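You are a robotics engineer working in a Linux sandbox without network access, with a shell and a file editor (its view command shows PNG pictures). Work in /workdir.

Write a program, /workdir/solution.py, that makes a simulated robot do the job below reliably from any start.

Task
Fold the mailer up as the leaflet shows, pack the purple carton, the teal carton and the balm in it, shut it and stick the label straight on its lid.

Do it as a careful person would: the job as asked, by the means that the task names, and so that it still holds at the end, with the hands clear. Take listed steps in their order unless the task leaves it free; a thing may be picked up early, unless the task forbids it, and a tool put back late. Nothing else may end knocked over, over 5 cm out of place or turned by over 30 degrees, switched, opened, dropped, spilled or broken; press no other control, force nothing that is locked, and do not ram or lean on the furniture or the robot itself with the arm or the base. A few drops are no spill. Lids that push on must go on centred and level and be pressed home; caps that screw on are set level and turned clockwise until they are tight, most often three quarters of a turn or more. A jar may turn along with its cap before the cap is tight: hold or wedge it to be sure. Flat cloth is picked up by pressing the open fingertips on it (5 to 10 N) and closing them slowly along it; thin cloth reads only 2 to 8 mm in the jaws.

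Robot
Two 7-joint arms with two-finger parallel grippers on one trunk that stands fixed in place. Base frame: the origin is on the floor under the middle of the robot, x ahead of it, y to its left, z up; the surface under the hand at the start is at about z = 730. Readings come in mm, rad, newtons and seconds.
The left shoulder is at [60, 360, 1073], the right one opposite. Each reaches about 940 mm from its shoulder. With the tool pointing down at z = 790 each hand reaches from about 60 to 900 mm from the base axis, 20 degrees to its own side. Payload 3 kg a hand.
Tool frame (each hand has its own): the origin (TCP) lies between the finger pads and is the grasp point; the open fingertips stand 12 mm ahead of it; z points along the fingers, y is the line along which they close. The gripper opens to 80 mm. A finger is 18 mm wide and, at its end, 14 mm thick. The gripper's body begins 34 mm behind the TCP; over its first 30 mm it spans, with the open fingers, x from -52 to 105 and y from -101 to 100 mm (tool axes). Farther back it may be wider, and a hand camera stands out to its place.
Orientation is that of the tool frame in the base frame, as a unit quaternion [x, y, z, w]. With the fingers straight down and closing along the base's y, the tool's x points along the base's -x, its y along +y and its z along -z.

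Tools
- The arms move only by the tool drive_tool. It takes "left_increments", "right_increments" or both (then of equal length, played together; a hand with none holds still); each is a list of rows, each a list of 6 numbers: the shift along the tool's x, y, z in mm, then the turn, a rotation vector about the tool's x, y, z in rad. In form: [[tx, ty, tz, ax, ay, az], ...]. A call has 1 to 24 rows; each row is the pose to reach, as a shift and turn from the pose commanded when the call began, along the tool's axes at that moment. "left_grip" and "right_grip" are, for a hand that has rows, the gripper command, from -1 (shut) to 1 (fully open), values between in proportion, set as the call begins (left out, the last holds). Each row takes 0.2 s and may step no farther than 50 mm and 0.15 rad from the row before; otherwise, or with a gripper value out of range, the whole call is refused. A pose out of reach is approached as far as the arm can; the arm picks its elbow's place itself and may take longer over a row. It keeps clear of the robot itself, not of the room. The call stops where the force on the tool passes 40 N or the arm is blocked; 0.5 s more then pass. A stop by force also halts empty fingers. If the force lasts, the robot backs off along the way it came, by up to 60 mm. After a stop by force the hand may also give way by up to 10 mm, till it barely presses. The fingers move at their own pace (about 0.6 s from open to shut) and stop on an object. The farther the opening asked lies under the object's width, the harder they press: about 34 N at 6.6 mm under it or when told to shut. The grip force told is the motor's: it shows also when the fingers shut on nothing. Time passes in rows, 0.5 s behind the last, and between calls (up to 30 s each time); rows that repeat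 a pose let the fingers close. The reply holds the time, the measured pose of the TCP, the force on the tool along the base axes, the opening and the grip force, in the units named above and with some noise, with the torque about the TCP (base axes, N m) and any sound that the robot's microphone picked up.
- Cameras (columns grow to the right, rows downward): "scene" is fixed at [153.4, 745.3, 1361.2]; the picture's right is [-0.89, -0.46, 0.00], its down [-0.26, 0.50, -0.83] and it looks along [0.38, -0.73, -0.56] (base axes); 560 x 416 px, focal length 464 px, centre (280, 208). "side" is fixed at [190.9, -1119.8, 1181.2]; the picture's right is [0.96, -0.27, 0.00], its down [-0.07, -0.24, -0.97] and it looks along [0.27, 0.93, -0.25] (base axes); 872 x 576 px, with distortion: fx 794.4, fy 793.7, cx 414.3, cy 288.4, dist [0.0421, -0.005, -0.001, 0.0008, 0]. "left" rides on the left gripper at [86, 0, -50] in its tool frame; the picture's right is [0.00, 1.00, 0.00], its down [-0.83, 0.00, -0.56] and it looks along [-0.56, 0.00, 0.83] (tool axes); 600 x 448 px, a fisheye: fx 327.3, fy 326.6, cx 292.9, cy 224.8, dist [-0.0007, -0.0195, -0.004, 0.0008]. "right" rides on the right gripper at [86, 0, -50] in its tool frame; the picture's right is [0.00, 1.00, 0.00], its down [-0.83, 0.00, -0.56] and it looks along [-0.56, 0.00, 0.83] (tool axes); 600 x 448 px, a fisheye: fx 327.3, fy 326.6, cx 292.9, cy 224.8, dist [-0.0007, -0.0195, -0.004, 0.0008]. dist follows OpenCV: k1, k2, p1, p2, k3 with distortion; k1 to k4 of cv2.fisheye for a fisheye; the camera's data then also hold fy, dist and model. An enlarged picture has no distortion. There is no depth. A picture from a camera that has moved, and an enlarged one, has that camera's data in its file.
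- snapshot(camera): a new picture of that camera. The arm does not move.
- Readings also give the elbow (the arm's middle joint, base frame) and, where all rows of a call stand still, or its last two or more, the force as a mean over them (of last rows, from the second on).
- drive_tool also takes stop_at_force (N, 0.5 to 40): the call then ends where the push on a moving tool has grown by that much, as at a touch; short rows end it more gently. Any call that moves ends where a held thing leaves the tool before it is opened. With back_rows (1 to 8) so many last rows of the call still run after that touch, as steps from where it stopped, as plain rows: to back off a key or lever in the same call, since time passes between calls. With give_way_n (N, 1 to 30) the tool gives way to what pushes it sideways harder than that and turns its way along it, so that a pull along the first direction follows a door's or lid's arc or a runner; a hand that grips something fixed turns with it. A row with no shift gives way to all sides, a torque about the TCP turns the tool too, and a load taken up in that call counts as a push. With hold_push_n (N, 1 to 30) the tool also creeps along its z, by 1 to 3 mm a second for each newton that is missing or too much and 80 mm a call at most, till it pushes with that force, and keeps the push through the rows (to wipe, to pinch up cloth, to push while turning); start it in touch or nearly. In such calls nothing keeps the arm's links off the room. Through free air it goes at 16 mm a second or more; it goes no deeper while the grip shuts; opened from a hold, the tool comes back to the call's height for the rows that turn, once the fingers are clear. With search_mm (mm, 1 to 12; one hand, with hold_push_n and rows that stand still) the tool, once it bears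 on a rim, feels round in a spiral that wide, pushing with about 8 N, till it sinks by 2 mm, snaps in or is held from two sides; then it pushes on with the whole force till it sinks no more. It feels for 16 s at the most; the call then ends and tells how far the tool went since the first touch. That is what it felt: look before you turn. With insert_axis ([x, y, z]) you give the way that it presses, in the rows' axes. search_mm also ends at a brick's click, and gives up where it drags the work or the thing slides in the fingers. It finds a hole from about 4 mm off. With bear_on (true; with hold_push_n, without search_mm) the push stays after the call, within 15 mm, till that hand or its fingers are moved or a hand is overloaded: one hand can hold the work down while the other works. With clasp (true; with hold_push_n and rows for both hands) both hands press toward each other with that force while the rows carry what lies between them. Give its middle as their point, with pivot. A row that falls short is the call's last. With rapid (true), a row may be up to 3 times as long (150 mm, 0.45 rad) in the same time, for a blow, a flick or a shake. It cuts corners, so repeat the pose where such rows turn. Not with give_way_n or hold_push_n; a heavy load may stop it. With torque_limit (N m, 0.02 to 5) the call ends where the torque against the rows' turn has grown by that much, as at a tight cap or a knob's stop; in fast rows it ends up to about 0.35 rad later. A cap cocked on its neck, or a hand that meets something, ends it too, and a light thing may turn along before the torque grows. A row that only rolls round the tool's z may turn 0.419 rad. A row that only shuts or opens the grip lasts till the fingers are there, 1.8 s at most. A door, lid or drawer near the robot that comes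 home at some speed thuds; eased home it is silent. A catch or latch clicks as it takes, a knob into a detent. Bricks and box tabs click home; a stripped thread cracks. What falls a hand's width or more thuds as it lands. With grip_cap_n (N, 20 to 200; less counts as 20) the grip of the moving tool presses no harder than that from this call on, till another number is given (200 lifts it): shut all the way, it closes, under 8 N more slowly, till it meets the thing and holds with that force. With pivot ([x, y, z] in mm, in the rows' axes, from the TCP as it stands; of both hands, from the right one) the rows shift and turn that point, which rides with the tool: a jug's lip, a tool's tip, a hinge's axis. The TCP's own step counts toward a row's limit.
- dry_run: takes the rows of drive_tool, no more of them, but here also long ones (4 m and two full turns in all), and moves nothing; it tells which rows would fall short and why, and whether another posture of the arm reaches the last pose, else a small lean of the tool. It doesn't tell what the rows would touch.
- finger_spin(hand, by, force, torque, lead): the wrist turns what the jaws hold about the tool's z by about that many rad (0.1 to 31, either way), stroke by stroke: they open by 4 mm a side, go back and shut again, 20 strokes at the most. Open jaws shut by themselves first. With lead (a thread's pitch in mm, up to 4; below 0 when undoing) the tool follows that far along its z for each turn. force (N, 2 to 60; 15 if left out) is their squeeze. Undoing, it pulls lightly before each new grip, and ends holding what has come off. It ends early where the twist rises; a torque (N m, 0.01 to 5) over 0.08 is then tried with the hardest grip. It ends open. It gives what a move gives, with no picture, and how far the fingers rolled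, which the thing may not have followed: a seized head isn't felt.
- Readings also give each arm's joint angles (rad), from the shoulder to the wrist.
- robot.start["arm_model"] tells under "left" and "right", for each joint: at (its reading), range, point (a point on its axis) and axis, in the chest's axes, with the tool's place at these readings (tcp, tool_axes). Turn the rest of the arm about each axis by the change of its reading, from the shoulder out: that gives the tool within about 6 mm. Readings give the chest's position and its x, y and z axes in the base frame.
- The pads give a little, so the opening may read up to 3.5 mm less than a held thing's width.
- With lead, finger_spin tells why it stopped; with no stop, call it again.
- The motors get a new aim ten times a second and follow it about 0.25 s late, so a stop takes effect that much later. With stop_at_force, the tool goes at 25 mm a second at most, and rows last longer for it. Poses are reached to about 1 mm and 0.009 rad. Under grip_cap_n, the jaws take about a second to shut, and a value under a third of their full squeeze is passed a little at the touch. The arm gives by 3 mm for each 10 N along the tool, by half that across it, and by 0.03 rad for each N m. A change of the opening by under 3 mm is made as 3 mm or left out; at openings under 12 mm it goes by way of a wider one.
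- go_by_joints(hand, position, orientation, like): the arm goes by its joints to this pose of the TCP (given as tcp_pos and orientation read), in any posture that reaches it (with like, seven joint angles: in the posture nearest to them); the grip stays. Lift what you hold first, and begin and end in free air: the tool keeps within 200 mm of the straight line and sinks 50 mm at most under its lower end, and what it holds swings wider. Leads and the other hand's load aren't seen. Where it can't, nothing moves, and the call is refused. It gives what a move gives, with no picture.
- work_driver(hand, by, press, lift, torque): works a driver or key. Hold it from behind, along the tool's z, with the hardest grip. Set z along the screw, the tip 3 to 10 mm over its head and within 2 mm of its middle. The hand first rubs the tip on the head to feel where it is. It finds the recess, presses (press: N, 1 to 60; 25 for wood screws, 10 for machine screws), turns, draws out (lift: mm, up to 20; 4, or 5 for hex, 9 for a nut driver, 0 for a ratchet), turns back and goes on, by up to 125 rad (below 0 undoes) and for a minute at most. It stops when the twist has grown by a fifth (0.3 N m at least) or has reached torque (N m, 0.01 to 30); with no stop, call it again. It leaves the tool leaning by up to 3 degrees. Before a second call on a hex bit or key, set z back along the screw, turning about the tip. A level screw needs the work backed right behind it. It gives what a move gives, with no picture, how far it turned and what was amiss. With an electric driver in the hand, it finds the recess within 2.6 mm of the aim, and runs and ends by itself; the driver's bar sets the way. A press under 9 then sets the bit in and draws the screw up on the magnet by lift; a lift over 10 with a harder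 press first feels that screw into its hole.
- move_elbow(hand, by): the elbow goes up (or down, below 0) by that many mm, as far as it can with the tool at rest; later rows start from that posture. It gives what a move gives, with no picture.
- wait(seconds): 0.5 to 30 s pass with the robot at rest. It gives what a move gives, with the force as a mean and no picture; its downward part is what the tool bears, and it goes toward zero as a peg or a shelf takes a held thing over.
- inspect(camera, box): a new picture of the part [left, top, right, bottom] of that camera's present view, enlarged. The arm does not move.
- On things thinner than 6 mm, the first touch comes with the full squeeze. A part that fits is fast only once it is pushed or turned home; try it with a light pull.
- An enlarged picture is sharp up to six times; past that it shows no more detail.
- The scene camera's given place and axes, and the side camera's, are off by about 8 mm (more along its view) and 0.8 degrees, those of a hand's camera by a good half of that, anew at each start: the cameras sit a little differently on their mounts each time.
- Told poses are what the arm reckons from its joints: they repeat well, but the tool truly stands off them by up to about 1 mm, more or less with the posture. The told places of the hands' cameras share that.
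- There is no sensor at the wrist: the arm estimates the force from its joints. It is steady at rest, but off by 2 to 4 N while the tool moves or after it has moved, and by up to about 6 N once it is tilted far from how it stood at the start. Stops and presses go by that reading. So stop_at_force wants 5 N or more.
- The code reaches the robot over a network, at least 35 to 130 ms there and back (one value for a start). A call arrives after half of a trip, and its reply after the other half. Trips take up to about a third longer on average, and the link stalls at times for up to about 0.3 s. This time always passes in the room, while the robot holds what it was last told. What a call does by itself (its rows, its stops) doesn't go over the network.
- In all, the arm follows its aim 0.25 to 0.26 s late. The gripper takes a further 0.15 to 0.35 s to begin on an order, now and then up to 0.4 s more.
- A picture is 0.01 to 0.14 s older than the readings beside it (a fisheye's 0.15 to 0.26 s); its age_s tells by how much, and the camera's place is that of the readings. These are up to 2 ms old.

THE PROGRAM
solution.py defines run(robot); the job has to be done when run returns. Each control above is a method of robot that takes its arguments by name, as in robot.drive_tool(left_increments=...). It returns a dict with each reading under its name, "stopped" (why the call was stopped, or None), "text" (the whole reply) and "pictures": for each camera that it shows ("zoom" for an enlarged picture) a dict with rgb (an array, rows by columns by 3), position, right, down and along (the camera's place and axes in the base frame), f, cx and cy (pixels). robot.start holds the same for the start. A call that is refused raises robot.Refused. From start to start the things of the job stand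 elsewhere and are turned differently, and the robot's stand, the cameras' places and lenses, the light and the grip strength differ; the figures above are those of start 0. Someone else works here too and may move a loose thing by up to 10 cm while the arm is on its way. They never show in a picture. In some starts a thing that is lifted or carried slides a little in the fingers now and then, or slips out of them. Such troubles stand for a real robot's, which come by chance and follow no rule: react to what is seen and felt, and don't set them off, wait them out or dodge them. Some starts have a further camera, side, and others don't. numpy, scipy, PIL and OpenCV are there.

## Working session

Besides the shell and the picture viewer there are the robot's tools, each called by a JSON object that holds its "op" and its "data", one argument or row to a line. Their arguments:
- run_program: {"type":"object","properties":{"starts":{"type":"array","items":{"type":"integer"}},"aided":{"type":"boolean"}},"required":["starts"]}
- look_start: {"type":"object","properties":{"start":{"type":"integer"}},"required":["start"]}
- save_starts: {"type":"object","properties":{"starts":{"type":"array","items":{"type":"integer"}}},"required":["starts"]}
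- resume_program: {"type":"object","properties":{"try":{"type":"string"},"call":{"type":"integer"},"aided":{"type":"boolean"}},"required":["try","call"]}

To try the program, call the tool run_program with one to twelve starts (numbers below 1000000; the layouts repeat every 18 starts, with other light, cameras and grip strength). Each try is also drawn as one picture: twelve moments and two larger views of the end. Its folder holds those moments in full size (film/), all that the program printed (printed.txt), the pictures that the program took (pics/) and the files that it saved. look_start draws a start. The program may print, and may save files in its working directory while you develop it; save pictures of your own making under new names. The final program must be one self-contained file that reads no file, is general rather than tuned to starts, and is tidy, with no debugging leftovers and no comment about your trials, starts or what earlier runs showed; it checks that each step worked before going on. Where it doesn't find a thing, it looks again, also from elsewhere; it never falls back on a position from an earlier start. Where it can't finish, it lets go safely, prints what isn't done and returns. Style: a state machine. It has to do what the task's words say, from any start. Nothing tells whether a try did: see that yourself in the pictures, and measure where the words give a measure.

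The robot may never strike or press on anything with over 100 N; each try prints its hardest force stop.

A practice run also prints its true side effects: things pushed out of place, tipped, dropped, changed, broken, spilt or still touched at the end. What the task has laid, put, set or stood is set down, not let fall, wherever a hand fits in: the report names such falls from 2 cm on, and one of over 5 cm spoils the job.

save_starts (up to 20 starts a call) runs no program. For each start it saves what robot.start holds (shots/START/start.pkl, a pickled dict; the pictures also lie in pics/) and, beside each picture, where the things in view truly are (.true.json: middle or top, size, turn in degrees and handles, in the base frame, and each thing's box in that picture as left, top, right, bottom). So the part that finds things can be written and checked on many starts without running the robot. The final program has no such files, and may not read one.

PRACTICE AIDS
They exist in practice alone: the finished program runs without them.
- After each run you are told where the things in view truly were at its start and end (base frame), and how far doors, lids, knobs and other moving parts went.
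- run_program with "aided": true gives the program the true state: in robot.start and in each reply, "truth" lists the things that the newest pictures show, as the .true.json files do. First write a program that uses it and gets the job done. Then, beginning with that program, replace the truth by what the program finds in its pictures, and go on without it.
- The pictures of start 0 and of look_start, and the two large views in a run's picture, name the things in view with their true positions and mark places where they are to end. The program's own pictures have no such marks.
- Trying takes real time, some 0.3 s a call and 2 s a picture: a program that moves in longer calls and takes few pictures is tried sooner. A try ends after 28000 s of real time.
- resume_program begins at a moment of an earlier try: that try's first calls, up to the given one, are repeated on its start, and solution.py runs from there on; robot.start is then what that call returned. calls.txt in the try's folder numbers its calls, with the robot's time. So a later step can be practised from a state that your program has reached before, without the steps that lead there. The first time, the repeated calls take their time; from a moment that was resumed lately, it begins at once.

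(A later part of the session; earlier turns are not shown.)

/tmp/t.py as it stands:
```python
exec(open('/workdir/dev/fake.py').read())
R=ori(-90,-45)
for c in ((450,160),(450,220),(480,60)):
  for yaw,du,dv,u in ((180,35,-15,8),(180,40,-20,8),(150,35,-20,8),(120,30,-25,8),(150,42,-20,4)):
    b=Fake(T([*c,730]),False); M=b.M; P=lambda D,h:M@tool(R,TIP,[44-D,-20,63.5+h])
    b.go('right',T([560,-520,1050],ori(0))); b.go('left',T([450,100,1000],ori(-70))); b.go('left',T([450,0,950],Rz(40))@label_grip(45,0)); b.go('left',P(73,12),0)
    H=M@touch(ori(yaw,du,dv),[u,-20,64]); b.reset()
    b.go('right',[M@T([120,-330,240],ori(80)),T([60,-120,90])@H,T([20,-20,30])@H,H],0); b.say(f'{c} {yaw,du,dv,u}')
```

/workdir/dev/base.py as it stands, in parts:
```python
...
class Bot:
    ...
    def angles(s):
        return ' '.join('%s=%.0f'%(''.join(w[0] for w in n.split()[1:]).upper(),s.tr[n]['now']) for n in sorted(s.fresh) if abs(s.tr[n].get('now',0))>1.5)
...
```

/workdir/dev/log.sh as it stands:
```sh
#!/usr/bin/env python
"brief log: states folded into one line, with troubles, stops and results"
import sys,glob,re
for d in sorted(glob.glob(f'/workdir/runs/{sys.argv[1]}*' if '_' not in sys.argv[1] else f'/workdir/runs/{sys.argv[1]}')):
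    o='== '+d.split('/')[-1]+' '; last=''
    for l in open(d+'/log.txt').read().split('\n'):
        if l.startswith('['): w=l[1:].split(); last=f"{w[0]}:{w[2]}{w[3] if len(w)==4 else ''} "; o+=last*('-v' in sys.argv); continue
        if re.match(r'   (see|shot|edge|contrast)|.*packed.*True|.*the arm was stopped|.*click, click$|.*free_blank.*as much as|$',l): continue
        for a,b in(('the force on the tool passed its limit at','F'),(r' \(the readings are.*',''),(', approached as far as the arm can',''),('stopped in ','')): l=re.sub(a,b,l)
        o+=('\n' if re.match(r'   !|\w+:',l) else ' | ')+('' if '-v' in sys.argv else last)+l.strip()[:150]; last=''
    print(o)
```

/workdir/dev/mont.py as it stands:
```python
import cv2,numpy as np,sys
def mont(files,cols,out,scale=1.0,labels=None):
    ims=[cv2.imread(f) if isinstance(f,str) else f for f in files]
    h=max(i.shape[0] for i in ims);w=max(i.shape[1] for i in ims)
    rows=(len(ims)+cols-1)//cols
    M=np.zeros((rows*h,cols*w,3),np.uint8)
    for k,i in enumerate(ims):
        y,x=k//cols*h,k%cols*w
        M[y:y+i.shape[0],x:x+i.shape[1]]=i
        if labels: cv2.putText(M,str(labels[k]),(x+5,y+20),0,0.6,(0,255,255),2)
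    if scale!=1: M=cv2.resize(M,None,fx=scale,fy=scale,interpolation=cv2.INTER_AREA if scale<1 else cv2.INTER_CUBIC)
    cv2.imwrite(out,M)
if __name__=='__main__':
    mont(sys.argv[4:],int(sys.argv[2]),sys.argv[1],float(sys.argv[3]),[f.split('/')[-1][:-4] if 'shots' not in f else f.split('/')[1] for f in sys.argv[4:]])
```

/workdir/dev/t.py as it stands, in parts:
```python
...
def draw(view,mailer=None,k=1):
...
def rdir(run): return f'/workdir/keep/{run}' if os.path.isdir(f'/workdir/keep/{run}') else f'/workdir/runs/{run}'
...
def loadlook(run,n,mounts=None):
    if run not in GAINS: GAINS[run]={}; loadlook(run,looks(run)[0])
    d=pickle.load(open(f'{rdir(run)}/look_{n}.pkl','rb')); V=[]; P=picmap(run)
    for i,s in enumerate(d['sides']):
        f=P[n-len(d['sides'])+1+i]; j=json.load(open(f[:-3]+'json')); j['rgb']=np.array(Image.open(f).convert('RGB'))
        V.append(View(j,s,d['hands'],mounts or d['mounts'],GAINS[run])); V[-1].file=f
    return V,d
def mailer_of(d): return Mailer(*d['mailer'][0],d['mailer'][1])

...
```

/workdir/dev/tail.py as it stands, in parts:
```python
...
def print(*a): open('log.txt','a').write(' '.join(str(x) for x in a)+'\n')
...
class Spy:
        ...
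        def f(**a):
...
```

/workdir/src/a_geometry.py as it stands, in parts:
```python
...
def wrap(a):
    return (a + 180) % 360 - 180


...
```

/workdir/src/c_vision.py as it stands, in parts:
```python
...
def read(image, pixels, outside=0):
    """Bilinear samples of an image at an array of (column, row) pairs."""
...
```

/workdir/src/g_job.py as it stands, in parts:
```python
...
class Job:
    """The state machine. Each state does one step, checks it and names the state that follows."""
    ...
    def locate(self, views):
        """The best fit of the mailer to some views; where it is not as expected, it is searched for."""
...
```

```bash
cd /workdir && cat dev/build.py && cat dev/harness.py 2>/dev/null | head -200; ls dev
```

```text
"build.py final | [stop=state] [resume=TRY:N] [state=...] [extra=file]"
import sys,glob
a=dict(x.split('=',1) for x in sys.argv[1:] if '=' in x); F=sorted(glob.glob('/workdir/src/*.py')); parts=[open(f).read() for f in F]; src=''.join(parts)
if 'final' not in sys.argv:
    j0=sum(p.count('\n') for p in parts[:-1]); tup=lambda k:eval('('+a[k]+',)') if k in a else None
    res='/workdir/runs/%s/state_%s.pkl'%tuple(a['resume'].split(':')) if 'resume' in a else None
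    src+=f"\nJOB0,JOB1={j0},{src.count(chr(10))}\nSTOP={tup('stop')!r}\nSTATE={tup('state')!r}\nRESUME={res!r}\n"+open('/workdir/dev/tail.py').read()
    if 'extra' in a: src+=open(a['extra']).read()
open('/workdir/solution.py','w').write(src); compile(src,'s','exec')
arm.py
base.py
build.py
cam.py
clear.py
ed.py
fake.py
feas.py
goods.py
gtest.py
l.sh
last.sh
last_exp.py
log.sh
ltest.py
m.sh
mk.sh
mont.py
mtest.py
off.py
places.py
post.py
seq.py
shots.py
sim.py
steps.py
stopsearch.py
t.py
tail.py
tops.py
```

```bash
cd /workdir && cat dev/tail.py; cat dev/ed.py; cat dev/shots.py; python dev/log.sh 097_start8; python dev/log.sh 097_start10; df -h . | tail -1; du -sh runs keep
```

```text
# ================= practice harness
import pickle,time,inspect,traceback
np.set_printoptions(suppress=True,linewidth=220,formatter={'float_kind':lambda x:'%.1f'%x})
_T0=time.time()
def print(*a): open('log.txt','a').write(' '.join(str(x) for x in a)+'\n')
def detail(*a): open('moves.txt','a').write(' '.join(str(x) for x in a)+'\n')
TN={'front':'front wall','back':'back wall','lid':'lid','tuck':'tuck flap'}; SH={'front':'F','back':'B','lid':'L','tuck':'T'}
for _s in HAND:
    for _e in WALL: TN['ear',_s,_e]=f'{HAND[_s]} {WALL[_e]} ear'; SH['ear',_s,_e]=HAND[_s][0]+WALL[_e][0]+'e'
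    for _k,_n in(('wing','lid wing'),('outer','outer wall'),('top','wall top'),('inner','inner wall')): TN[_k,_s]=f'{HAND[_s]} {_n}'; SH[_k,_s]=HAND[_s][0]+_k[0]
KNOWN=['t','chest position','chest axes']+[h+x for h in HAND.values() for x in ('_tcp_pos','_orientation','_ft_force','_wrist_torque','_gripper_width','_gripper_force','_joint angles','_elbow'," joints allow a turn about the tool's z of")]
class Spy:
    def __init__(s,r,n): s.r=r; s.start=r.start; s.Refused=r.Refused; s.n=n; s.tr={}; s.when={}; s.t=r.start['t']; s.job=None; s.pics=[]
    def __getattr__(s,k):
        def f(**a):
            r=getattr(s.r,k)(**a); s.n+=1; s.t=r.get('t',s.t)
            if k in('snapshot','inspect'):
                for t in r.get('truth',[]): s.tr[t['name']]=t; s.when[t['name']]=s.n
            elif k=='dry_run': detail(s.n,'%.0f'%s.t,'dry',r['text'][:120])
            elif s.job:
                fr=[x for x in inspect.stack(0) if x.lineno>JOB0 and x.lineno<JOB1 and x.function not in('hover','<lambda>','pinch','step','run')]
                I=inv(s.job.mailer.pose) if s.job.mailer else np.eye(4); o=''
                for h in HAND:
                    if HAND[h]+'_increments' in a or a.get('hand')==HAND[h]:
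                        P=frame(r[HAND[h]+'_tcp_pos'],Rotation.from_quat(r[HAND[h]+'_orientation']).as_matrix())
                        o+=f" {HAND[h][0].upper()}{np.round(moved(I@P,TIP)).astype(int)} F{np.round(I[:3,:3]@r[HAND[h]+'_ft_force']).astype(int)} w{r[HAND[h]+'_gripper_width']:.1f}"; q=r[HAND[h]+'_joint angles']
                        if max(abs(q[0]),abs(q[2]))>1.9 or k=='go_by_joints': o+=f' q{[round(x,2) for x in q]}'
                txt=[l[:160] for l in r['text'].split('\n') if l.split(':')[0] not in KNOWN and 'stops so far' not in l and 'ruth' not in l and 'mean force' not in l and l.strip()]
                detail(s.n,'%.0f'%s.t,fr[0].function if fr else '',fr[0].lineno-JOB0 if fr else 0,re.sub(r'\s+',' ',o).replace('[ ','['),*txt)
                if txt and k!='wait' and(r['stopped'] or 'heard' in r['text'] or 'reach' in r['text'] or 'leant' in r['text']): print('   !',s.n,fr[0].function if fr else '',fr[0].lineno-JOB0 if fr else 0,*txt)
            return r
        return f
class Dev(Job):
    KEEP=('mounts','unsure')
    def save(s,state):
        d=dict(state=state,n=s.robot.n,mounts=s.mounts,unsure=s.unsure,aim=s.arms.aim,arms=(s.arms.aimed_width,s.arms.carrying),goods=[{k:v for k,v in g.__dict__.items() if k!='likeness'} for g in s.goods],mailer=s.mailer and (s.mailer.place,s.mailer.angles),room=s.room and {k:v for k,v in s.room.__dict__.items() if k!='plan'},last={k:v for k,v in s.arms.last.items() if k not in('pictures','truth')},
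               extra={k:v for k,v in s.__dict__.items() if k not in('robot','arms','mounts','unsure','mailer','room','goods','views','in_hand')})
        pickle.dump(d,open(f'state_{s.robot.n}.pkl','wb'))
    def load(s,d):
        s.mounts=d['mounts']; s.unsure=d['unsure']; s.arms.aim=d['aim']; s.arms.last=d['last']; s.__dict__.update(d.get('extra',{}))
        if 'arms' in d:
            s.arms.aimed_width,s.arms.carrying=d['arms']
            for g,x in zip(s.goods,d['goods']): g.__dict__.update(x)
        if d['mailer']: s.mailer=Mailer(*d['mailer'][0],d['mailer'][1])
        if d['room']: s.room=Room(0,0); s.room.__dict__.update(d['room'])
    def shot(s):
        for c in('scene','side'):
            try: s.robot.snapshot(camera=c)
            except s.robot.Refused: pass
    def step(s,state):
        if STOP and state[:len(STOP)]==STOP: return None
        s.save(state); print(f'[{s.robot.n} {s.robot.t:.0f}s/{time.time()-_T0:.0f}]',*state)
        try: return Job.step(s,state)
        except Trouble: s.shot(); print('   shot',s.robot.n); raise
    def pictures(s,sides=(LEFT,RIGHT)):
        V=Job.pictures(s,sides); n=s.robot.n
        pickle.dump(dict(sides=sides,hands={k:(s.arms.pose(k),s.arms.width(k)) for k in HAND},mounts=s.mounts,unsure=s.unsure,mailer=s.mailer and (s.mailer.place,s.mailer.angles),truth={k:v for k,v in s.robot.tr.items() if s.robot.when[k]>n-len(sides)}),open(f'look_{n}.pkl','wb'))
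        return V
    def report(s,tag,fit):
        tr=s.robot.tr; m=fit.mailer; o=f'   {tag} {s.robot.n} {m.place} s{fit.share:.2f} d{fit.doubt:.1f}'
        if 'mailer' in tr:
            t=tr['mailer']; e=m.place-[*t['centre'][:2],t['yaw']+90]; e[2]=wrap(e[2]); o+=f' err{e}'+(f" TILT{t['tilt']}" if t.get('tilt') else '')
        for k,a in m.angles.items():
            n='mailer '+TN[k]; t=tr[n]['now'] if n in tr and s.robot.when[n]>s.robot.n-2 else None
            if (abs(a)>3 or abs(t or 0)>3) and (k in s.fresh or t is not None and abs(a-t)>7): o+=f' {SH[k]}={a:.0f}'+(f'/{t:.0f}' if t is not None else '')
        print(re.sub(r'(?<=\S) +',' ',o).replace('[ ','['))
    def locate(s,views):
        s.fresh={k for c in s.unsure for k in c[0]}; fit=Job.locate(s,views); s.report('see',fit); return fit
    def survey(s):
        r=Job.survey(s); tr=s.robot.tr
        print('   edge %.1f'%s.room.edge,'label',s.room.label,'blank',s.mailer.place,tr.get('mailer',{}).get('centre'),tr.get('mailer',{}).get('yaw',0)+90,s.mounts[1],s.mounts[-1]); return r
    def packed(s,g):
        r=Job.packed(s,g); t=s.robot.tr.get(g.name)
        print('   packed',g.name,r,t and (moved(inv(s.mailer.pose),t['centre']),t['yaw'],t['tilt'])); return r
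    def grasp(s,g):
        t=s.robot.tr.get(g.name)
        if t: detail('   grasp',g.name,g.top,g.place-[*t['centre'][:2],t['yaw']],t['centre'])
        return Job.grasp(s,g)
    def stuck_label(s):
        p=Job.stuck_label(s); print('   stuck',moved(inv(s.mailer.pose),[*p[:2],0])[:2],'%.1f'%wrap(p[2]-s.mailer.place[2])); return p
    def tt(s,tag,*names,cam='scene'):
        s.robot.snapshot(camera=cam); tr=s.robot.tr; t=tr['mailer']
        print('  ',tag,s.robot.n,moved(inv(s.mailer.pose),t['centre']),'yaw',t['yaw']+90,'tilt',t['tilt'],*[f"{SH[k]}={tr.get('mailer '+TN[k],{}).get('now')}" for k in names],*[(s.mailer.pose[:3,:3].T@s.arms.force(h)).astype(int) for h in HAND],s.arms.last['left_gripper_force'])
def run(robot):
    d=pickle.load(open(RESUME,'rb')) if RESUME else None
    spy=Spy(robot,d['n'] if d else 0); job=Dev(spy); spy.job=job
    try:
        if d: job.load(d)
        job.run(STATE or (d['state'] if d else ('survey',)))
    except Exception: print(traceback.format_exc())
    job.save(None); job.shot(); t=spy.tr.get('label')
    if t and job.mailer and t['centre'][2]<802: print('   label',moved(inv(job.mailer.pose),t['centre']),'turn',wrap(t['yaw']+90-job.mailer.place[2]),t.get('tilt'),t.get('foot_top_z'))
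    tw=[[v['centre'] for v in t if 'towel' in v['name']] for t in(robot.start.get('truth',[]),spy.tr.values())]; print('   towel',*tw)
    print(f'END [{spy.n} {spy.t:.0f}s/{time.time()-_T0:.0f}]')
def _lc(s):
    Job.look_for_cloth(s); g=s.room.snag(s.mailer); s.robot.snapshot(camera='scene'); print('   cloth',s.robot.n,g.sum(),s.robot.tr.get('pink towel',{}).get('centre'))
Dev.look_for_cloth=_lc

_fr=fit_rectangle
def fit_rectangle(*a,**k):
    r=_fr(*a,**k); detail('   rect',r[0],'%.2f'%r[1]); return r
_si=Good.share_in
def _share(s,*a): r=_si(s,*a); detail('   share',s.name,'%.2f'%r); return r
Good.share_in=_share
def sub(path, pairs):
    path='/workdir/src/'+path; s=open(path).read()
    for a,b in pairs:
        assert s.count(a)==1,(path,s.count(a),a[:70])
        s=s.replace(a,b)
    open(path,'w').write(s)
def block(path,start,end,new):
    path='/workdir/src/'+path; s=open(path).read(); assert s.count(start)==1,(s.count(start),start)
    i=s.index(start); j=s.index(end,i+1) if end else len(s); open(path,'w').write(s[:i]+new+s[j:])
"shots.py run:call,call ... : montage of pictures by call number"
exec(open('/workdir/dev/t.py').read())
ims=[];L=[];cols=3;k=1
for spec in sys.argv[1:]:
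    if spec[0]=='c': cols=int(spec[1:]); continue
    if spec[0]=='k': k=float(spec[1:]); continue
    run,ns=spec.split(':'); P=picmap(run)
    for n in ns.split(','):
        if int(n) not in P: continue
        im=cv2.imread(P[int(n)])
        if 'side' in P[int(n)]: im=im[20:468,130:730]
        ims.append(im); L.append(f'{run[4:]} {n}')
mont(ims,cols,'v/a.png',k,L)
== 097_start8 
16:slide_to_edge ! 23 drag 255 row 10 (left hand): F 40 N
424:shut_lid shut_lid: the lid does not stay shut
461:shut_lid ! 471 shut_lid 655 row 2 (left hand): F 49 N
! 472 shut_lid 655 row 6 (left hand): F 51 N
484:shut_lid ! 494 shut_lid 655 row 2 (left hand): F 53 N
! 495 shut_lid 655 row 6 (left hand): F 54 N | 541:press_label stuck [3.0 -17.4] 1.0 | 557:check stuck [3.0 -16.4] 1.0 | label [4.6 -16.8 64.0] turn 0.9617457971893373 2 [792.0, 796.0] | towel [] [[558.0, 485.0, 753.0]] | END [563 936s/1815]
== 097_start10  | 16:free_blank cloth 31 0 [558.0, 584.0, 753.0]
373:pick2 pick: the balm is not in the fingers | 504:press_label stuck [0.5 -16.0] 0.0
520:check check: the lid has come open
530:check check: the lid has come open
542:check check: the lid has come open
555:check check: the lid has come open
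567:check check: the lid has come open
581:check check: the lid has come open | Not done: check, and the steps after it. | label [1.0 -18.4 64.0] turn 0.8555892451554712 2 [792.0, 796.0] | towel [] [[557.0, 583.0, 752.0]] | END [591 927s/1713]
/dev/vda        252G  5.7G   76G   7% /
1.8G	runs
990M	keep
```

```bash
cd /workdir && cat > /tmp/a.py <<'E'
exec(open('/workdir/dev/t.py').read())
ims=[];L=[]
for run in ['097_start8','097_start10','097_start5','097_start16','089_start7','089_start12','089_start15','089_start4']:
    seen=[int(l.split()[1]) for l in open(rdir(run)+'/log.txt') if l.strip().startswith('see')]
    for n in seen:
        V,d=loadlook(run,n); m=mailer_of(d)
        if m.angles['lid']<60: continue
        J=Job.__new__(Job); J.mailer=m; J.unsure=d['unsure']; f=J.locate(V); tr=d['truth']; t=tr['mailer']
        e=f.mailer.place-[*t['centre'][:2],t['yaw']+90]; e[2]=wrap(e[2]); a=f.mailer.angles
        print(run,n,'s%.2f'%f.share,e,'B %.1f L %.1f T %.1f F %.1f'%(a['back'],a['lid'],a['tuck'],a['front']),'true',[tr.get('mailer '+k,{}).get('now') for k in('back wall','lid','tuck flap','front wall')],'doubt L %.1f B %.1f'%(f.crease_doubt['lid'],f.crease_doubt['back']), 'W',a['wing',1],a['wing',-1])
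        if run in('097_start8','097_start10') and len(ims)<4 and (run=='097_start8' and not ims or run=='097_start10' and n>520):
            for v in V: ims.append(draw(v,f.mailer,2)[100:800,200:1100]); L.append(f'{run} {n}')
mont(ims,2,'v/a.png',1,L)
E
python /tmp/a.py
```

```text
097_start8 455 s0.96 [-1.6 -0.2 -0.5] B 88.5 L 85.5 T 90.1 F 89.5 true [None, None, None, None] doubt L 0.7 B 0.5 W 90.08659338942577 93.16815646081109Traceback (most recent call last):
  File "/tmp/a.py", line 8, in <module>
    J=Job.__new__(Job); J.mailer=m; J.unsure=d['unsure']; f=J.locate(V); tr=d['truth']; t=tr['mailer']
                                                                                          ~~^^^^^^^^^^
KeyError: 'mailer'
```

View /workdir/v/a.png

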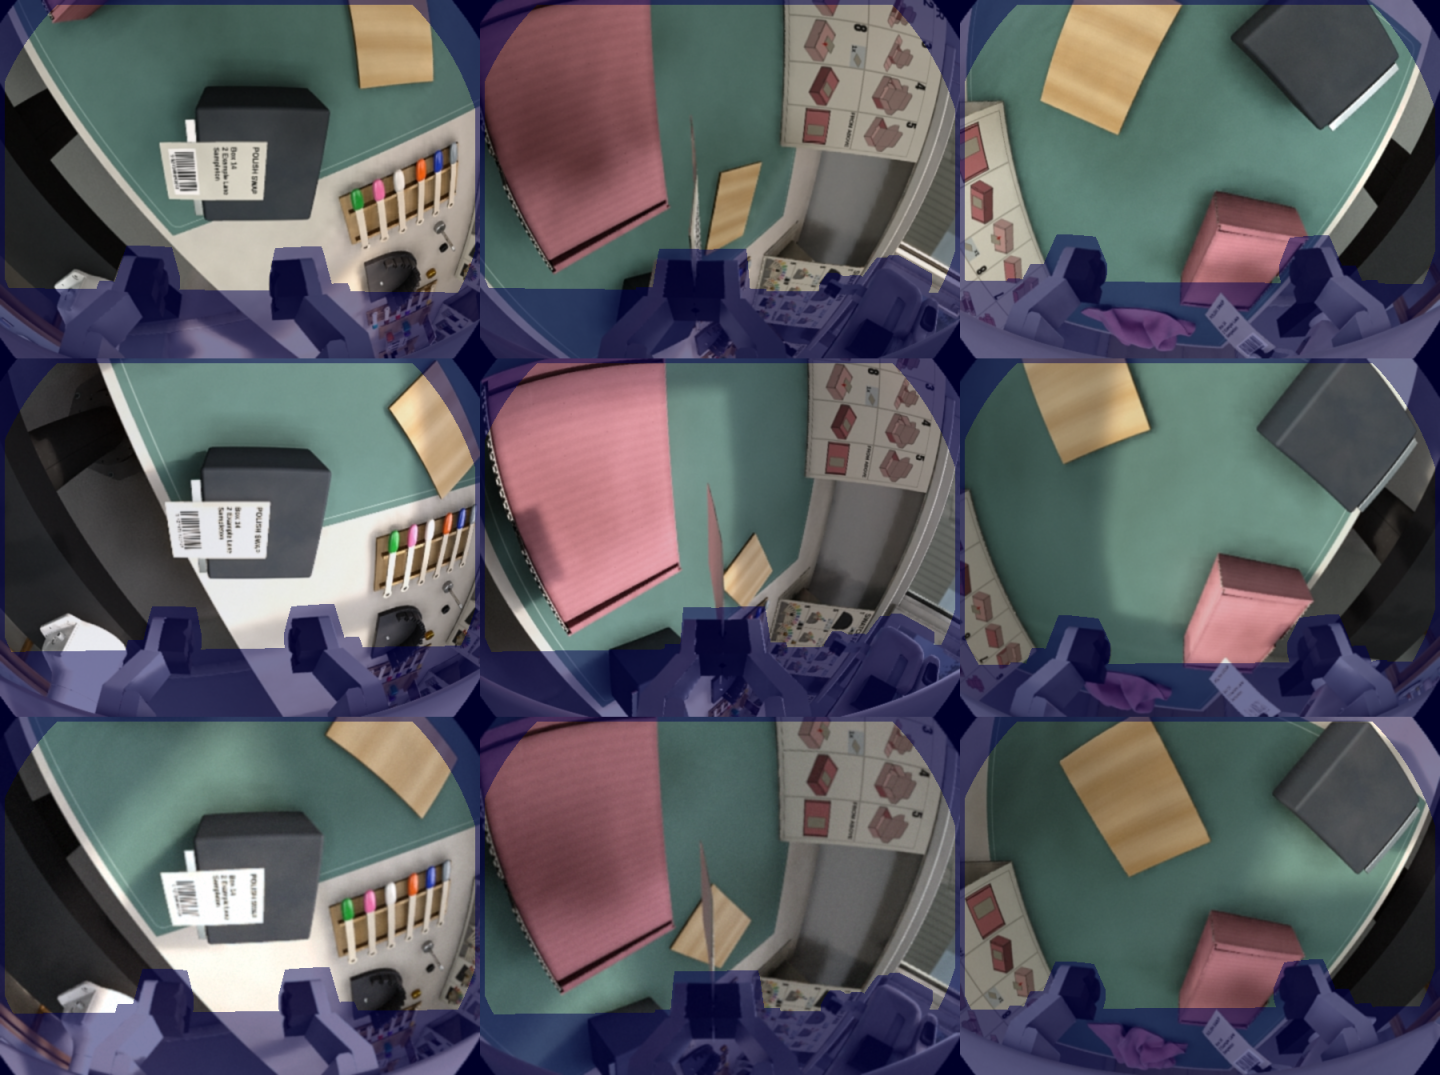

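```bash
cd /workdir && sed -i "s/t=tr\['mailer'\]/t=tr.get('mailer',dict(centre=[0,0],yaw=0))/" /tmp/a.py && python /tmp/a.py
```

```text
097_start8 455 s0.96 [-1.6 -0.2 -0.5] B 88.5 L 85.5 T 90.1 F 89.5 true [None, None, None, None] doubt L 0.7 B 0.5 W 90.08659338942577 93.16815646081109
097_start8 461 s0.95 [448.4 110.3 -90.5] B 88.6 L 85.4 T 90.2 F 89.6 true [90.8, 91.4, None, 89.4] doubt L 0.7 B 0.5 W 90.1653316835185 93.18113776596319
097_start8 484 s0.94 [451.4 106.4 -92. ] B 88.6 L 85.3 T 90.1 F 89.6 true [90.7, 91.5, None, 89.6] doubt L 0.7 B 0.5 W 90.27473393664967 93.18391048935032
097_start8 506 s0.94 [453.6 103.5 -93. ] B 88.7 L 85.6 T 90.0 F 89.4 true [90.7, 91.5, None, 89.5] doubt L 0.7 B 0.5 W 90.32935066376254 93.28585642510448
097_start8 541 s0.94 [452.1 103.4 -92.9] B 88.6 L 85.3 T 90.0 F 89.3 true [90.7, 91.5, None, 89.5] doubt L 0.7 B 0.5 W 90.37098513416599 93.35902761833414
097_start8 561 s0.96 [452.3 103.  -93. ] B 88.5 L 85.5 T 90.0 F 89.3 true [90.7, 91.5, None, 89.5] doubt L 0.8 B 0.5 W 90.4777729238935 93.44725590231745
097_start10 470 s0.95 [-0.7  0.6  0. ] B 89.2 L 88.9 T 90.0 F 88.8 true [91.0, 91.2, None, None] doubt L 2.0 B 0.5 W 94.01102781520186 94.64200150708177
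097_start10 504 s0.95 [-0.5  0.6  0.3] B 88.5 L 85.3 T 90.1 F 89.3 true [90.7, 91.5, None, None] doubt L 0.8 B 0.5 W 94.06346195508736 94.64171816290948
097_start10 524 s0.95 [-0.6  1.1  0.2] B 88.6 L 85.2 T 90.1 F 89.4 true [90.7, 91.5, None, None] doubt L 0.8 B 0.5 W 94.11962154216147 94.64468121542629
097_start10 530 s0.97 [453.3 180.7 -90.8] B 88.8 L 84.9 T 90.1 F 89.0 true [90.7, 91.5, None, 89.4] doubt L 0.8 B 0.5 W 94.14684663626689 94.68516865042994
097_start10 534 s0.95 [453.3 181.  -90.9] B 88.8 L 84.8 T 90.1 F 88.9 true [90.7, 91.5, None, 89.4] doubt L 0.8 B 0.5 W 94.15137758520115 94.72128927612266
097_start10 542 s0.95 [453.4 180.4 -90.9] B 89.0 L 84.6 T 90.1 F 88.8 true [90.7, 91.5, None, 89.4] doubt L 0.7 B 0.5 W 94.19653935087717 94.74591532719211
097_start10 547 s0.96 [453.3 180.4 -90.8] B 88.8 L 84.9 T 90.2 F 89.1 true [90.7, 91.5, None, 89.4] doubt L 0.7 B 0.5 W 94.23383629886816 94.7708269995027
097_start10 555 s0.96 [453.3 180.5 -90.8] B 88.8 L 84.8 T 90.2 F 88.9 true [90.7, 91.5, None, 89.4] doubt L 0.8 B 0.5 W 94.24546376045694 94.78250606213153
097_start10 559 s0.95 [453.4 180.6 -90.9] B 88.8 L 84.8 T 90.3 F 89.0 true [90.7, 91.5, None, 89.4] doubt L 0.7 B 0.5 W 94.26391770754212 94.81898897013089
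097_start10 567 s0.95 [453.5 180.9 -90.7] B 88.8 L 85.2 T 90.3 F 89.1 true [90.7, 91.5, None, 89.4] doubt L 0.7 B 0.5 W 94.30780982723408 94.87365205562818
097_start10 573 s0.96 [453.4 180.7 -90.6] B 88.8 L 85.1 T 90.3 F 89.2 true [90.7, 91.5, None, 89.4] doubt L 0.7 B 0.5 W 94.36330303101467 94.9250089484519
097_start10 581 s0.96 [453.6 180.4 -90.6] B 88.8 L 85.3 T 90.3 F 89.1 true [90.7, 91.5, None, 89.4] doubt L 0.8 B 0.5 W 94.46508902164692 94.9833012030482
097_start10 587 s0.95 [453.3 180.4 -90.9] B 88.8 L 85.2 T 90.3 F 89.3 true [90.7, 91.5, None, 89.4] doubt L 0.8 B 0.5 W 94.50946048183927 95.01008272156443
097_start5 508 s0.93 [-1.2 -1.4 -0.1] B 89.0 L 86.9 T 90.1 F 90.4 true [None, None, None, None] doubt L 0.7 B 0.4 W 89.03756887171754 89.29738165218771
097_start5 545 s0.94 [-1.7 -1.4  0.1] B 88.5 L 86.2 T 90.2 F 90.3 true [None, None, None, None] doubt L 0.7 B 0.5 W 89.10047618987173 89.35727023072813
097_start5 566 s0.91 [-2.2 -1.4  0. ] B 88.6 L 86.0 T 90.3 F 90.4 true [None, None, None, None] doubt L 0.7 B 0.4 W 89.18152842846567 89.41107570097427
097_start16 457 s0.93 [-1.6 -0.4  0.4] B 88.6 L 87.5 T 90.1 F 90.4 true [None, None, None, None] doubt L 0.7 B 0.5 W 87.43501416976618 90.17609900512115
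097_start16 491 s0.94 [-1.2 -0.   0.4] B 88.2 L 87.1 T 90.2 F 90.7 true [None, None, None, None] doubt L 0.7 B 0.4 W 87.51827583210627 90.27365444929293
097_start16 512 s0.94 [-0.6  0.8  0.3] B 88.6 L 86.7 T 90.3 F 90.4 true [None, None, None, None] doubt L 0.7 B 0.5 W 87.60133294704538 90.33688257252307
089_start7 446 s0.95 [-1.4 -0.4  0.1] B 89.4 L 85.6 T 90.1 F 89.1 true [None, None, None, None] doubt L 0.7 B 0.5 W 93.378082852642 93.85082650516974
089_start7 472 s0.96 [-1.3 -0.9  0.1] B 89.2 L 85.1 T 90.2 F 89.1 true [None, None, None, None] doubt L 0.7 B 0.5 W 93.47007726383558 93.87094525790909
089_start7 492 s0.95 [-1.1 -0.4  0.1] B 89.0 L 85.0 T 90.2 F 88.7 true [None, None, None, None] doubt L 0.7 B 0.5 W 93.53062590638659 93.90812624206337
089_start12 444 s0.93 [-0.3  1.  -0.2] B 88.7 L 85.8 T 90.1 F 89.1 true [None, None, None, None] doubt L 0.6 B 0.5 W 84.93197159925457 89.72540967567366
089_start12 470 s0.95 [-0.8  0.4 -0.2] B 88.6 L 85.9 T 90.1 F 89.3 true [None, None, None, None] doubt L 0.7 B 0.5 W 85.03200933031887 89.7380425037659
089_start12 491 s0.96 [-0.8  0.3 -0.1] B 88.4 L 85.9 T 90.2 F 89.6 true [None, None, None, None] doubt L 0.7 B 0.5 W 85.10977881400039 89.68987782785761
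089_start15 478 s0.93 [-1.5 -0.2  0.2] B 89.7 L 88.7 T 90.0 F 90.3 true [None, None, None, None] doubt L 1.0 B 0.5 W 92.18294460655127 91.6612101636252
089_start15 504 s0.93 [-1.2 -0.9  0.2] B 89.0 L 85.6 T 90.2 F 90.6 true [None, None, None, None] doubt L 0.7 B 0.5 W 92.25557525331554 91.79126601307772
089_start15 524 s0.93 [-1.6 -0.5  0.1] B 88.9 L 85.5 T 90.4 F 90.6 true [None, None, None, None] doubt L 0.7 B 0.4 W 92.27985512833742 91.87712052838599
089_start4 593 s0.96 [ 0.2 -1.2 -0.3] B 89.0 L 85.9 T 90.1 F 89.3 true [None, None, None, None] doubt L 0.6 B 0.5 W 89.42977483098295 90.52562827742628
089_start4 619 s0.96 [ 0.4 -0.5 -0.3] B 89.0 L 85.6 T 90.2 F 89.8 true [None, None, None, None] doubt L 0.7 B 0.5 W 89.48081190311424 90.60049575290907
089_start4 640 s0.94 [-0.4 -1.4 -0. ] B 88.7 L 86.0 T 90.2 F 89.6 true [None, None, None, None] doubt L 0.7 B 0.5 W 89.54333645046961 90.60197192937423
```

View /workdir/v/a.png

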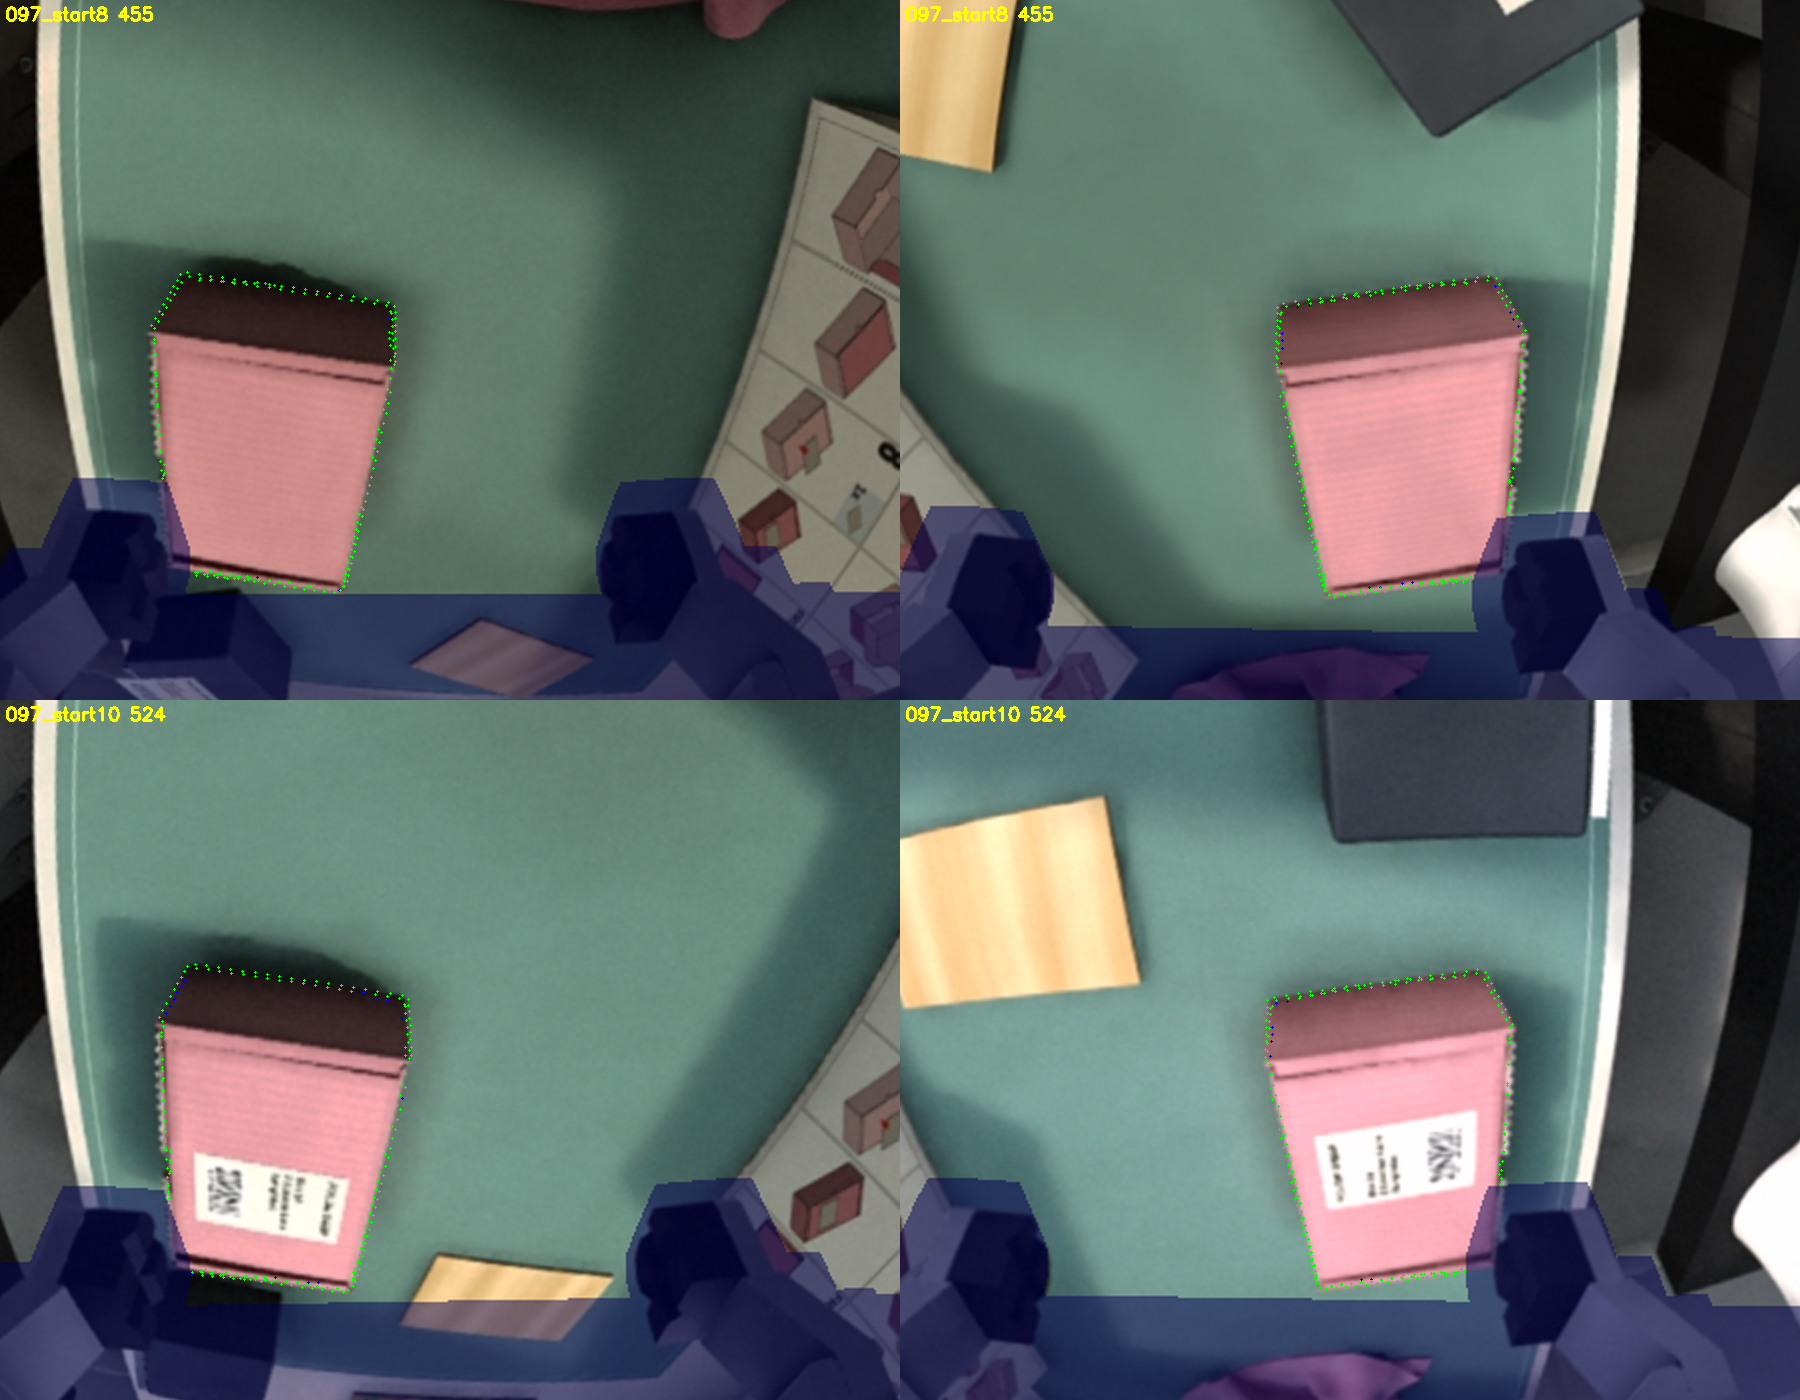

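```bash
cd /workdir && cp -r src bak/src_097 && for r in 080_start11 080_start4 089_start13 089_start4; do echo == $r; head -30 keep/$r/log.txt | cut -c1-200; ls keep/$r | head -5; done; ls runs | tail -42
```

```text
== 080_start11
[0 0s/0] survey
   edge 246.0 label [354.0 -220.0 18.5] blank [454.2 212.6 -7.6] [455.0, 212.0, 732.0] -8.0 [-1.1 1.5 6.2 -0.1 0.6 0.5] [3.5 -2.2 -5.1 0.4 -0.3 -0.4]
[16 15s/21] free_blank
   ! 22 free_blank 199 stopped in row 16 (left hand): the force on the tool changed by as much as was asked; the commanded pose now lies on the row's line, as far along as the tool go
   see 29 [413.6 161.2 -8.9] s0.91 d0.3 err[-1.4 0.2 0.1]
[29 38s/112] slide_to_edge
   see 41 [371.3 139.7 -4.1] s0.89 d0.3 err[-0.7 0.7 -0.1]
   see 53 [359.4 136.5 -1.2] s0.90 d0.3 err[-1.6 0.5 -0.2]
[53 69s/176] fold_front
   see 70 [360.4 137.9 -1.4] s0.89 d0.3 err[-1.6 0.9 0.6] F=85
[70 100s/231] make_room lid fold_wings
   see 83 [448.2 125.2 0.4] s0.87 d0.3 err[-1.8 0.2 0.4]
[83 116s/266] fold_wings
   see 95 [447.6 124.9 0.8] s0.87 d0.3 err[-1.4 -0.1 -0.2] lw=7 rw=10
   see 108 [446.9 124.4 1.0] s0.87 d0.3 err[-1.1 0.4 0.0] lw=94 rw=94
[108 156s/324] fold_back
   see 127 [444.7 124.0 1.7] s0.84 d0.4 err[-1.3 0.0 -0.3] B=71 L=-88
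[127 194s/394] make_room sides fold_ears -1
   see 140 [467.9 129.3 0.7] s0.85 d0.4 err[-1.1 0.3 -0.3]
[140 209s/419] fold_ears -1
   ! 147 fold_ears 359 stopped in row 5 (left hand): the force on the tool passed its limit at 41 N (the readings are from after the stop); the commanded pose is now the measured one
   ! 148 fold_ears 359 stopped in row 6 (left hand): the force on the tool passed its limit at 65 N (the readings are from after the stop); the commanded pose is now the measured one
   shot 150
fold_ears: the arm was stopped: stopped in row 6 (left hand): the force on the tool passed its limit at 65 N (the readings are from after the stop); the commanded pose is now the measured one
   see 156 [467.9 128.4 0.3] s0.85 d0.4 err[-1.1 0.4 0.3]
[156 225s/468] fold_ears -1
   ! 163 fold_ears 359 stopped in row 5 (left hand): the force on the tool passed its limit at 41 N (the readings are from after the stop); the commanded pose is now the measured one
   ! 164 fold_ears 359 stopped in row 5 (left hand): the force on the tool passed its limit at 45 N (the readings are from after the stop); the commanded pose is now the measured one
   shot 166
fold_ears: the arm was stopped: stopped in row 5 (left hand): the force on the tool passed its limit at 45 N (the readings are from after the stop); the commanded pose is now the measured one
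calls.txt
film
film.png
log.txt
look_108.pkl
== 080_start4
[0 0s/0] survey
   edge 247.4 label [395.5 -142.2 -22.2] blank [451.9 217.8 107.9] [452.0, 220.0, 732.0] 108.0 [-1.0 0.2 2.6 0.3 0.2 0.4] [2.8 0.9 -2.5 0.2 0.4 0.5]
[16 14s/20] free_blank
   ! 22 free_blank 199 stopped in row 14 (left hand): the force on the tool changed by as much as was asked; the commanded pose now lies on the row's line, as far along as the tool go
   see 29 [447.7 183.2 110.5] s0.97 d0.3 err[-0.3 -1.8 0.5]
[29 37s/113] slide_to_edge
   ! 36 drag 233 stopped in row 14 (left hand): the force on the tool passed its limit at 40 N (the readings are from after the stop); the commanded pose is now the measured one
   see 43 [437.8 138.5 89.9] s0.90 d0.3 err[-0.2 -1.5 -0.1]
   see 56 [427.4 143.9 74.3] s0.88 d0.3 err[-0.6 -1.1 0.3]
   see 68 [407.5 154.8 55.9] s0.85 d0.3 err[-0.5 -1.2 -0.1]
   see 84 [393.2 170.6 33.9] s0.87 d0.3 err[0.2 -1.4 -0.1]
   see 96 [358.2 178.0 8.2] s0.91 d0.3 err[0.2 -2.0 0.2]
   see 108 [354.9 179.7 2.3] s0.93 d0.3 err[-0.1 -1.3 0.3]
[108 148s/408] fold_front
   see 127 [354.5 180.1 2.9] s0.93 d0.3 err[-0.5 -1.9 -0.1] F=86
[127 180s/458] make_room lid fold_wings
   see 140 [458.7 170.4 0.1] s0.90 d0.3 err[-0.3 -1.6 0.1]
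[140 196s/491] fold_wings
   see 152 [458.2 175.3 0.3] s0.88 d0.3 err[-0.8 -1.7 0.3]
   shot 154
fold_wings: a wing does not rise
   see 158 [458.0 175.4 0.3] s0.89 d0.3 err[-1.0 -1.6 0.3]
[158 217s/542] fold_wings
   ! 165 fold_wings 306 stopped in row 5 (left hand): the held thing left the tool; the commanded pose is now the measured one
   shot 167
fold_wings: the arm was stopped: stopped in row 5 (left hand): the held thing left the tool; the commanded pose is now the measured one
   ! 169 release 45 right hand out of reach, approached as far as the arm can: row 3 (row 3: the arm would meet the other arm; short by 20.0 mm and 0.0 rad)
   ! 170 release 47 right hand out of reach, approached as far as the arm can: row 1
   see 177 [457.3 181.0 0.3] s0.86 d0.3 err[-0.7 -2.0 0.3]
[177 241s/614] fold_wings
calls.txt
film
film.png
log.txt
look_100.pkl
== 089_start13
[0 0s/0] survey
   edge 297.2 label [374.0 -162.4 7.2] blank [452.6 231.3 -16.1] [452.0, 232.0, 732.0] -16.0 [-4.7 -3.4 2.0 0.1 -0.1 -0.0] [1.2 -1.6 4.3 0.4 0.5 -0.6]
[16 14s/29] free_blank
   ! 23 drag 254 stopped in row 10 (left hand): the force on the tool passed its limit at 40 N (the readings are from after the stop); the commanded pose is now the measured one
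   see 30 [415.8 187.5 -16.8] s0.88 d0.3 err[0.8 -0.5 0.2]
   cloth 31 2 [558.0, 535.0, 753.0]
[31 33s/99] pull_off_cloth
   ! 41 pull_off_cloth 224 stopped in row 10 (right hand): the force on the tool passed its limit at 40 N (the readings are from after the stop); the commanded pose is now the measured on
   ! 44 pull_off_cloth 224 stopped in row 6 (right hand): the force on the tool passed its limit at 48 N (the readings are from after the stop); the commanded pose is now the measured one
   ! 47 pull_off_cloth 224 stopped in row 7 (right hand): the force on the tool passed its limit at 51 N (the readings are from after the stop); the commanded pose is now the measured one
   ! 50 pull_off_cloth 224 stopped in row 24 (right hand): the force on the tool passed its limit at 64 N (the readings are from after the stop); the commanded pose is now the measured on
   ! 53 pull_off_cloth 224 stopped in row 6 (right hand): the force on the tool passed its limit at 66 N (the readings are from after the stop); the commanded pose is now the measured one
   shot 55
pull_off_cloth: the arm was stopped: stopped in row 6 (right hand): the force on the tool passed its limit at 66 N (the readings are from after the stop); the commanded pose is now the measured one
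   see 64 [445.2 251.3 -18.0] s0.95 d0.3 err[1.2 -0.7 -0.0]
[64 85s/520] pull_off_cloth
   ! 82 withdraw 97 right hand out of reach, approached as far as the arm can: row 2 (row 2: the arm would meet the other arm; short by 3.0 mm and 0.0 rad)
   shot 84
pull_off_cloth: a pose is out of reach
   ! 86 release 45 right hand out of reach, approached as far as the arm can: row 1 (row 1: the arm would meet the other arm; short by 24.0 mm and 0.0 rad)
   ! 87 release 47 right hand out of reach, approached as far as the arm can: row 1
   ! 88 release 48 right hand out of reach, approached as far as the arm can: row 1 (row 1: the arm would meet the other arm; short by 38.0 mm and 0.0 rad)
pull_off_cloth: a pose is out of reach
   ! 90 release 45 right hand out of reach, approached as far as the arm can: row 1 (row 1: the arm would meet the other arm; short by 25.0 mm and 0.0 rad)
   ! 91 release 47 right hand out of reach, approached as far as the arm can: row 1
   see 97 [365.5 277.4 -41.9] s0.73 d0.3 err[0.5 -0.6 0.1] TILT1 lt=0/17
[97 145s/749] pull_off_cloth
   ! 104 withdraw 97 right hand out of reach, approached as far as the arm can: row 2 (row 2: the arm would meet the other arm; short by 11.0 mm and 0.0 rad)
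   shot 106
pull_off_cloth: a pose is out of reach
calls.txt
film
film.png
log.txt
look_101.pkl
== 089_start4
[0 0s/0] survey
   edge 247.2 label [395.4 -142.2 -22.2] blank [451.8 217.8 107.9] [452.0, 220.0, 732.0] 108.0 [-1.2 -0.2 2.8 0.2 0.3 0.4] [2.5 0.4 -2.3 0.1 0.4 0.5]
[16 14s/30] free_blank
   see 29 [432.8 109.9 108.8] s0.90 d0.3 err[-0.2 -2.1 -0.2]
   cloth 30 1 [504.0, 492.0, 746.0]
[30 32s/116] pull_off_cloth
   ! 41 pull_off_cloth 224 stopped in row 17 (right hand): the force on the tool passed its limit at 40 N (the readings are from after the stop); the commanded pose is now the measured on
   see 52 [468.0 179.3 108.6] s0.95 d0.3 err[-0.0 -1.7 -0.4] TILT1
   cloth 53 1 [504.0, 492.0, 746.0]
[53 78s/489] free_blank
   see 66 [448.7 104.4 109.2] s0.92 d0.3 err[-0.3 -1.6 0.2]
   cloth 67 2 [524.0, 499.0, 744.0]
[67 93s/531] pull_off_cloth
   see 86 [445.7 116.8 111.5] s1.00 d0.3 err[-0.3 -1.2 0.5]
   cloth 87 0 [524.0, 499.0, 744.0]
[87 132s/754] free_blank
[87 132s/754] slide_to_edge
   see 99 [427.2 126.3 91.4] s0.98 d0.3 err[-0.8 -1.7 0.4]
   see 113 [419.5 136.7 75.8] s0.96 d0.3 err[-0.5 -1.3 -0.2]
   ! 120 drag 254 stopped in row 3 (left hand): the force on the tool passed its limit at 64 N (the readings are from after the stop); the commanded pose is now the measured one
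   see 128 [403.5 151.3 57.6] s0.95 d0.3 err[-0.5 -0.7 -0.4]
   see 142 [386.5 165.2 36.5] s0.97 d0.3 err[-0.5 -0.8 0.5]
   see 155 [363.0 184.9 18.6] s0.99 d0.3 err[0.0 -1.1 -0.4]
   see 169 [353.4 180.7 4.8] s0.98 d0.3 err[-0.6 -1.3 -0.2]
   ! 176 drag 254 stopped in row 3 (left hand): the force on the tool passed its limit at 66 N (the readings are from after the stop); the commanded pose is now the measured one
   see 184 [354.1 179.8 2.1] s0.99 d0.4 err[0.1 -1.2 0.1]
[184 265s/1041] fold_front
   see 202 [353.3 180.1 2.9] s1.00 d0.3 err[-0.7 -1.9 -0.1] F=86
[202 295s/1087] make_room lid fold_wings
   see 216 [460.4 169.7 -0.2] s0.99 d0.3 err[-0.6 -1.3 -0.2]
calls.txt
film
film.png
log.txt
look_103.pkl
078_start4
078_start6
079_start0
079_start1
079_start11
079_start3
080_start10
080_start11
080_start4
080_start9
081_start10
082_start10
083_start11
083_start4
084_start4
085_start11
085_start4
086_start11
086_start4
087_start11
087_start4
088_start11
089_start12
089_start13
089_start15
089_start2
089_start4
089_start5
089_start7
089_start8
093_start0
094_start0
095_start0
096_start0
097_start10
097_start16
097_start2
097_start3
097_start5
097_start6
097_start8
097_start9
```

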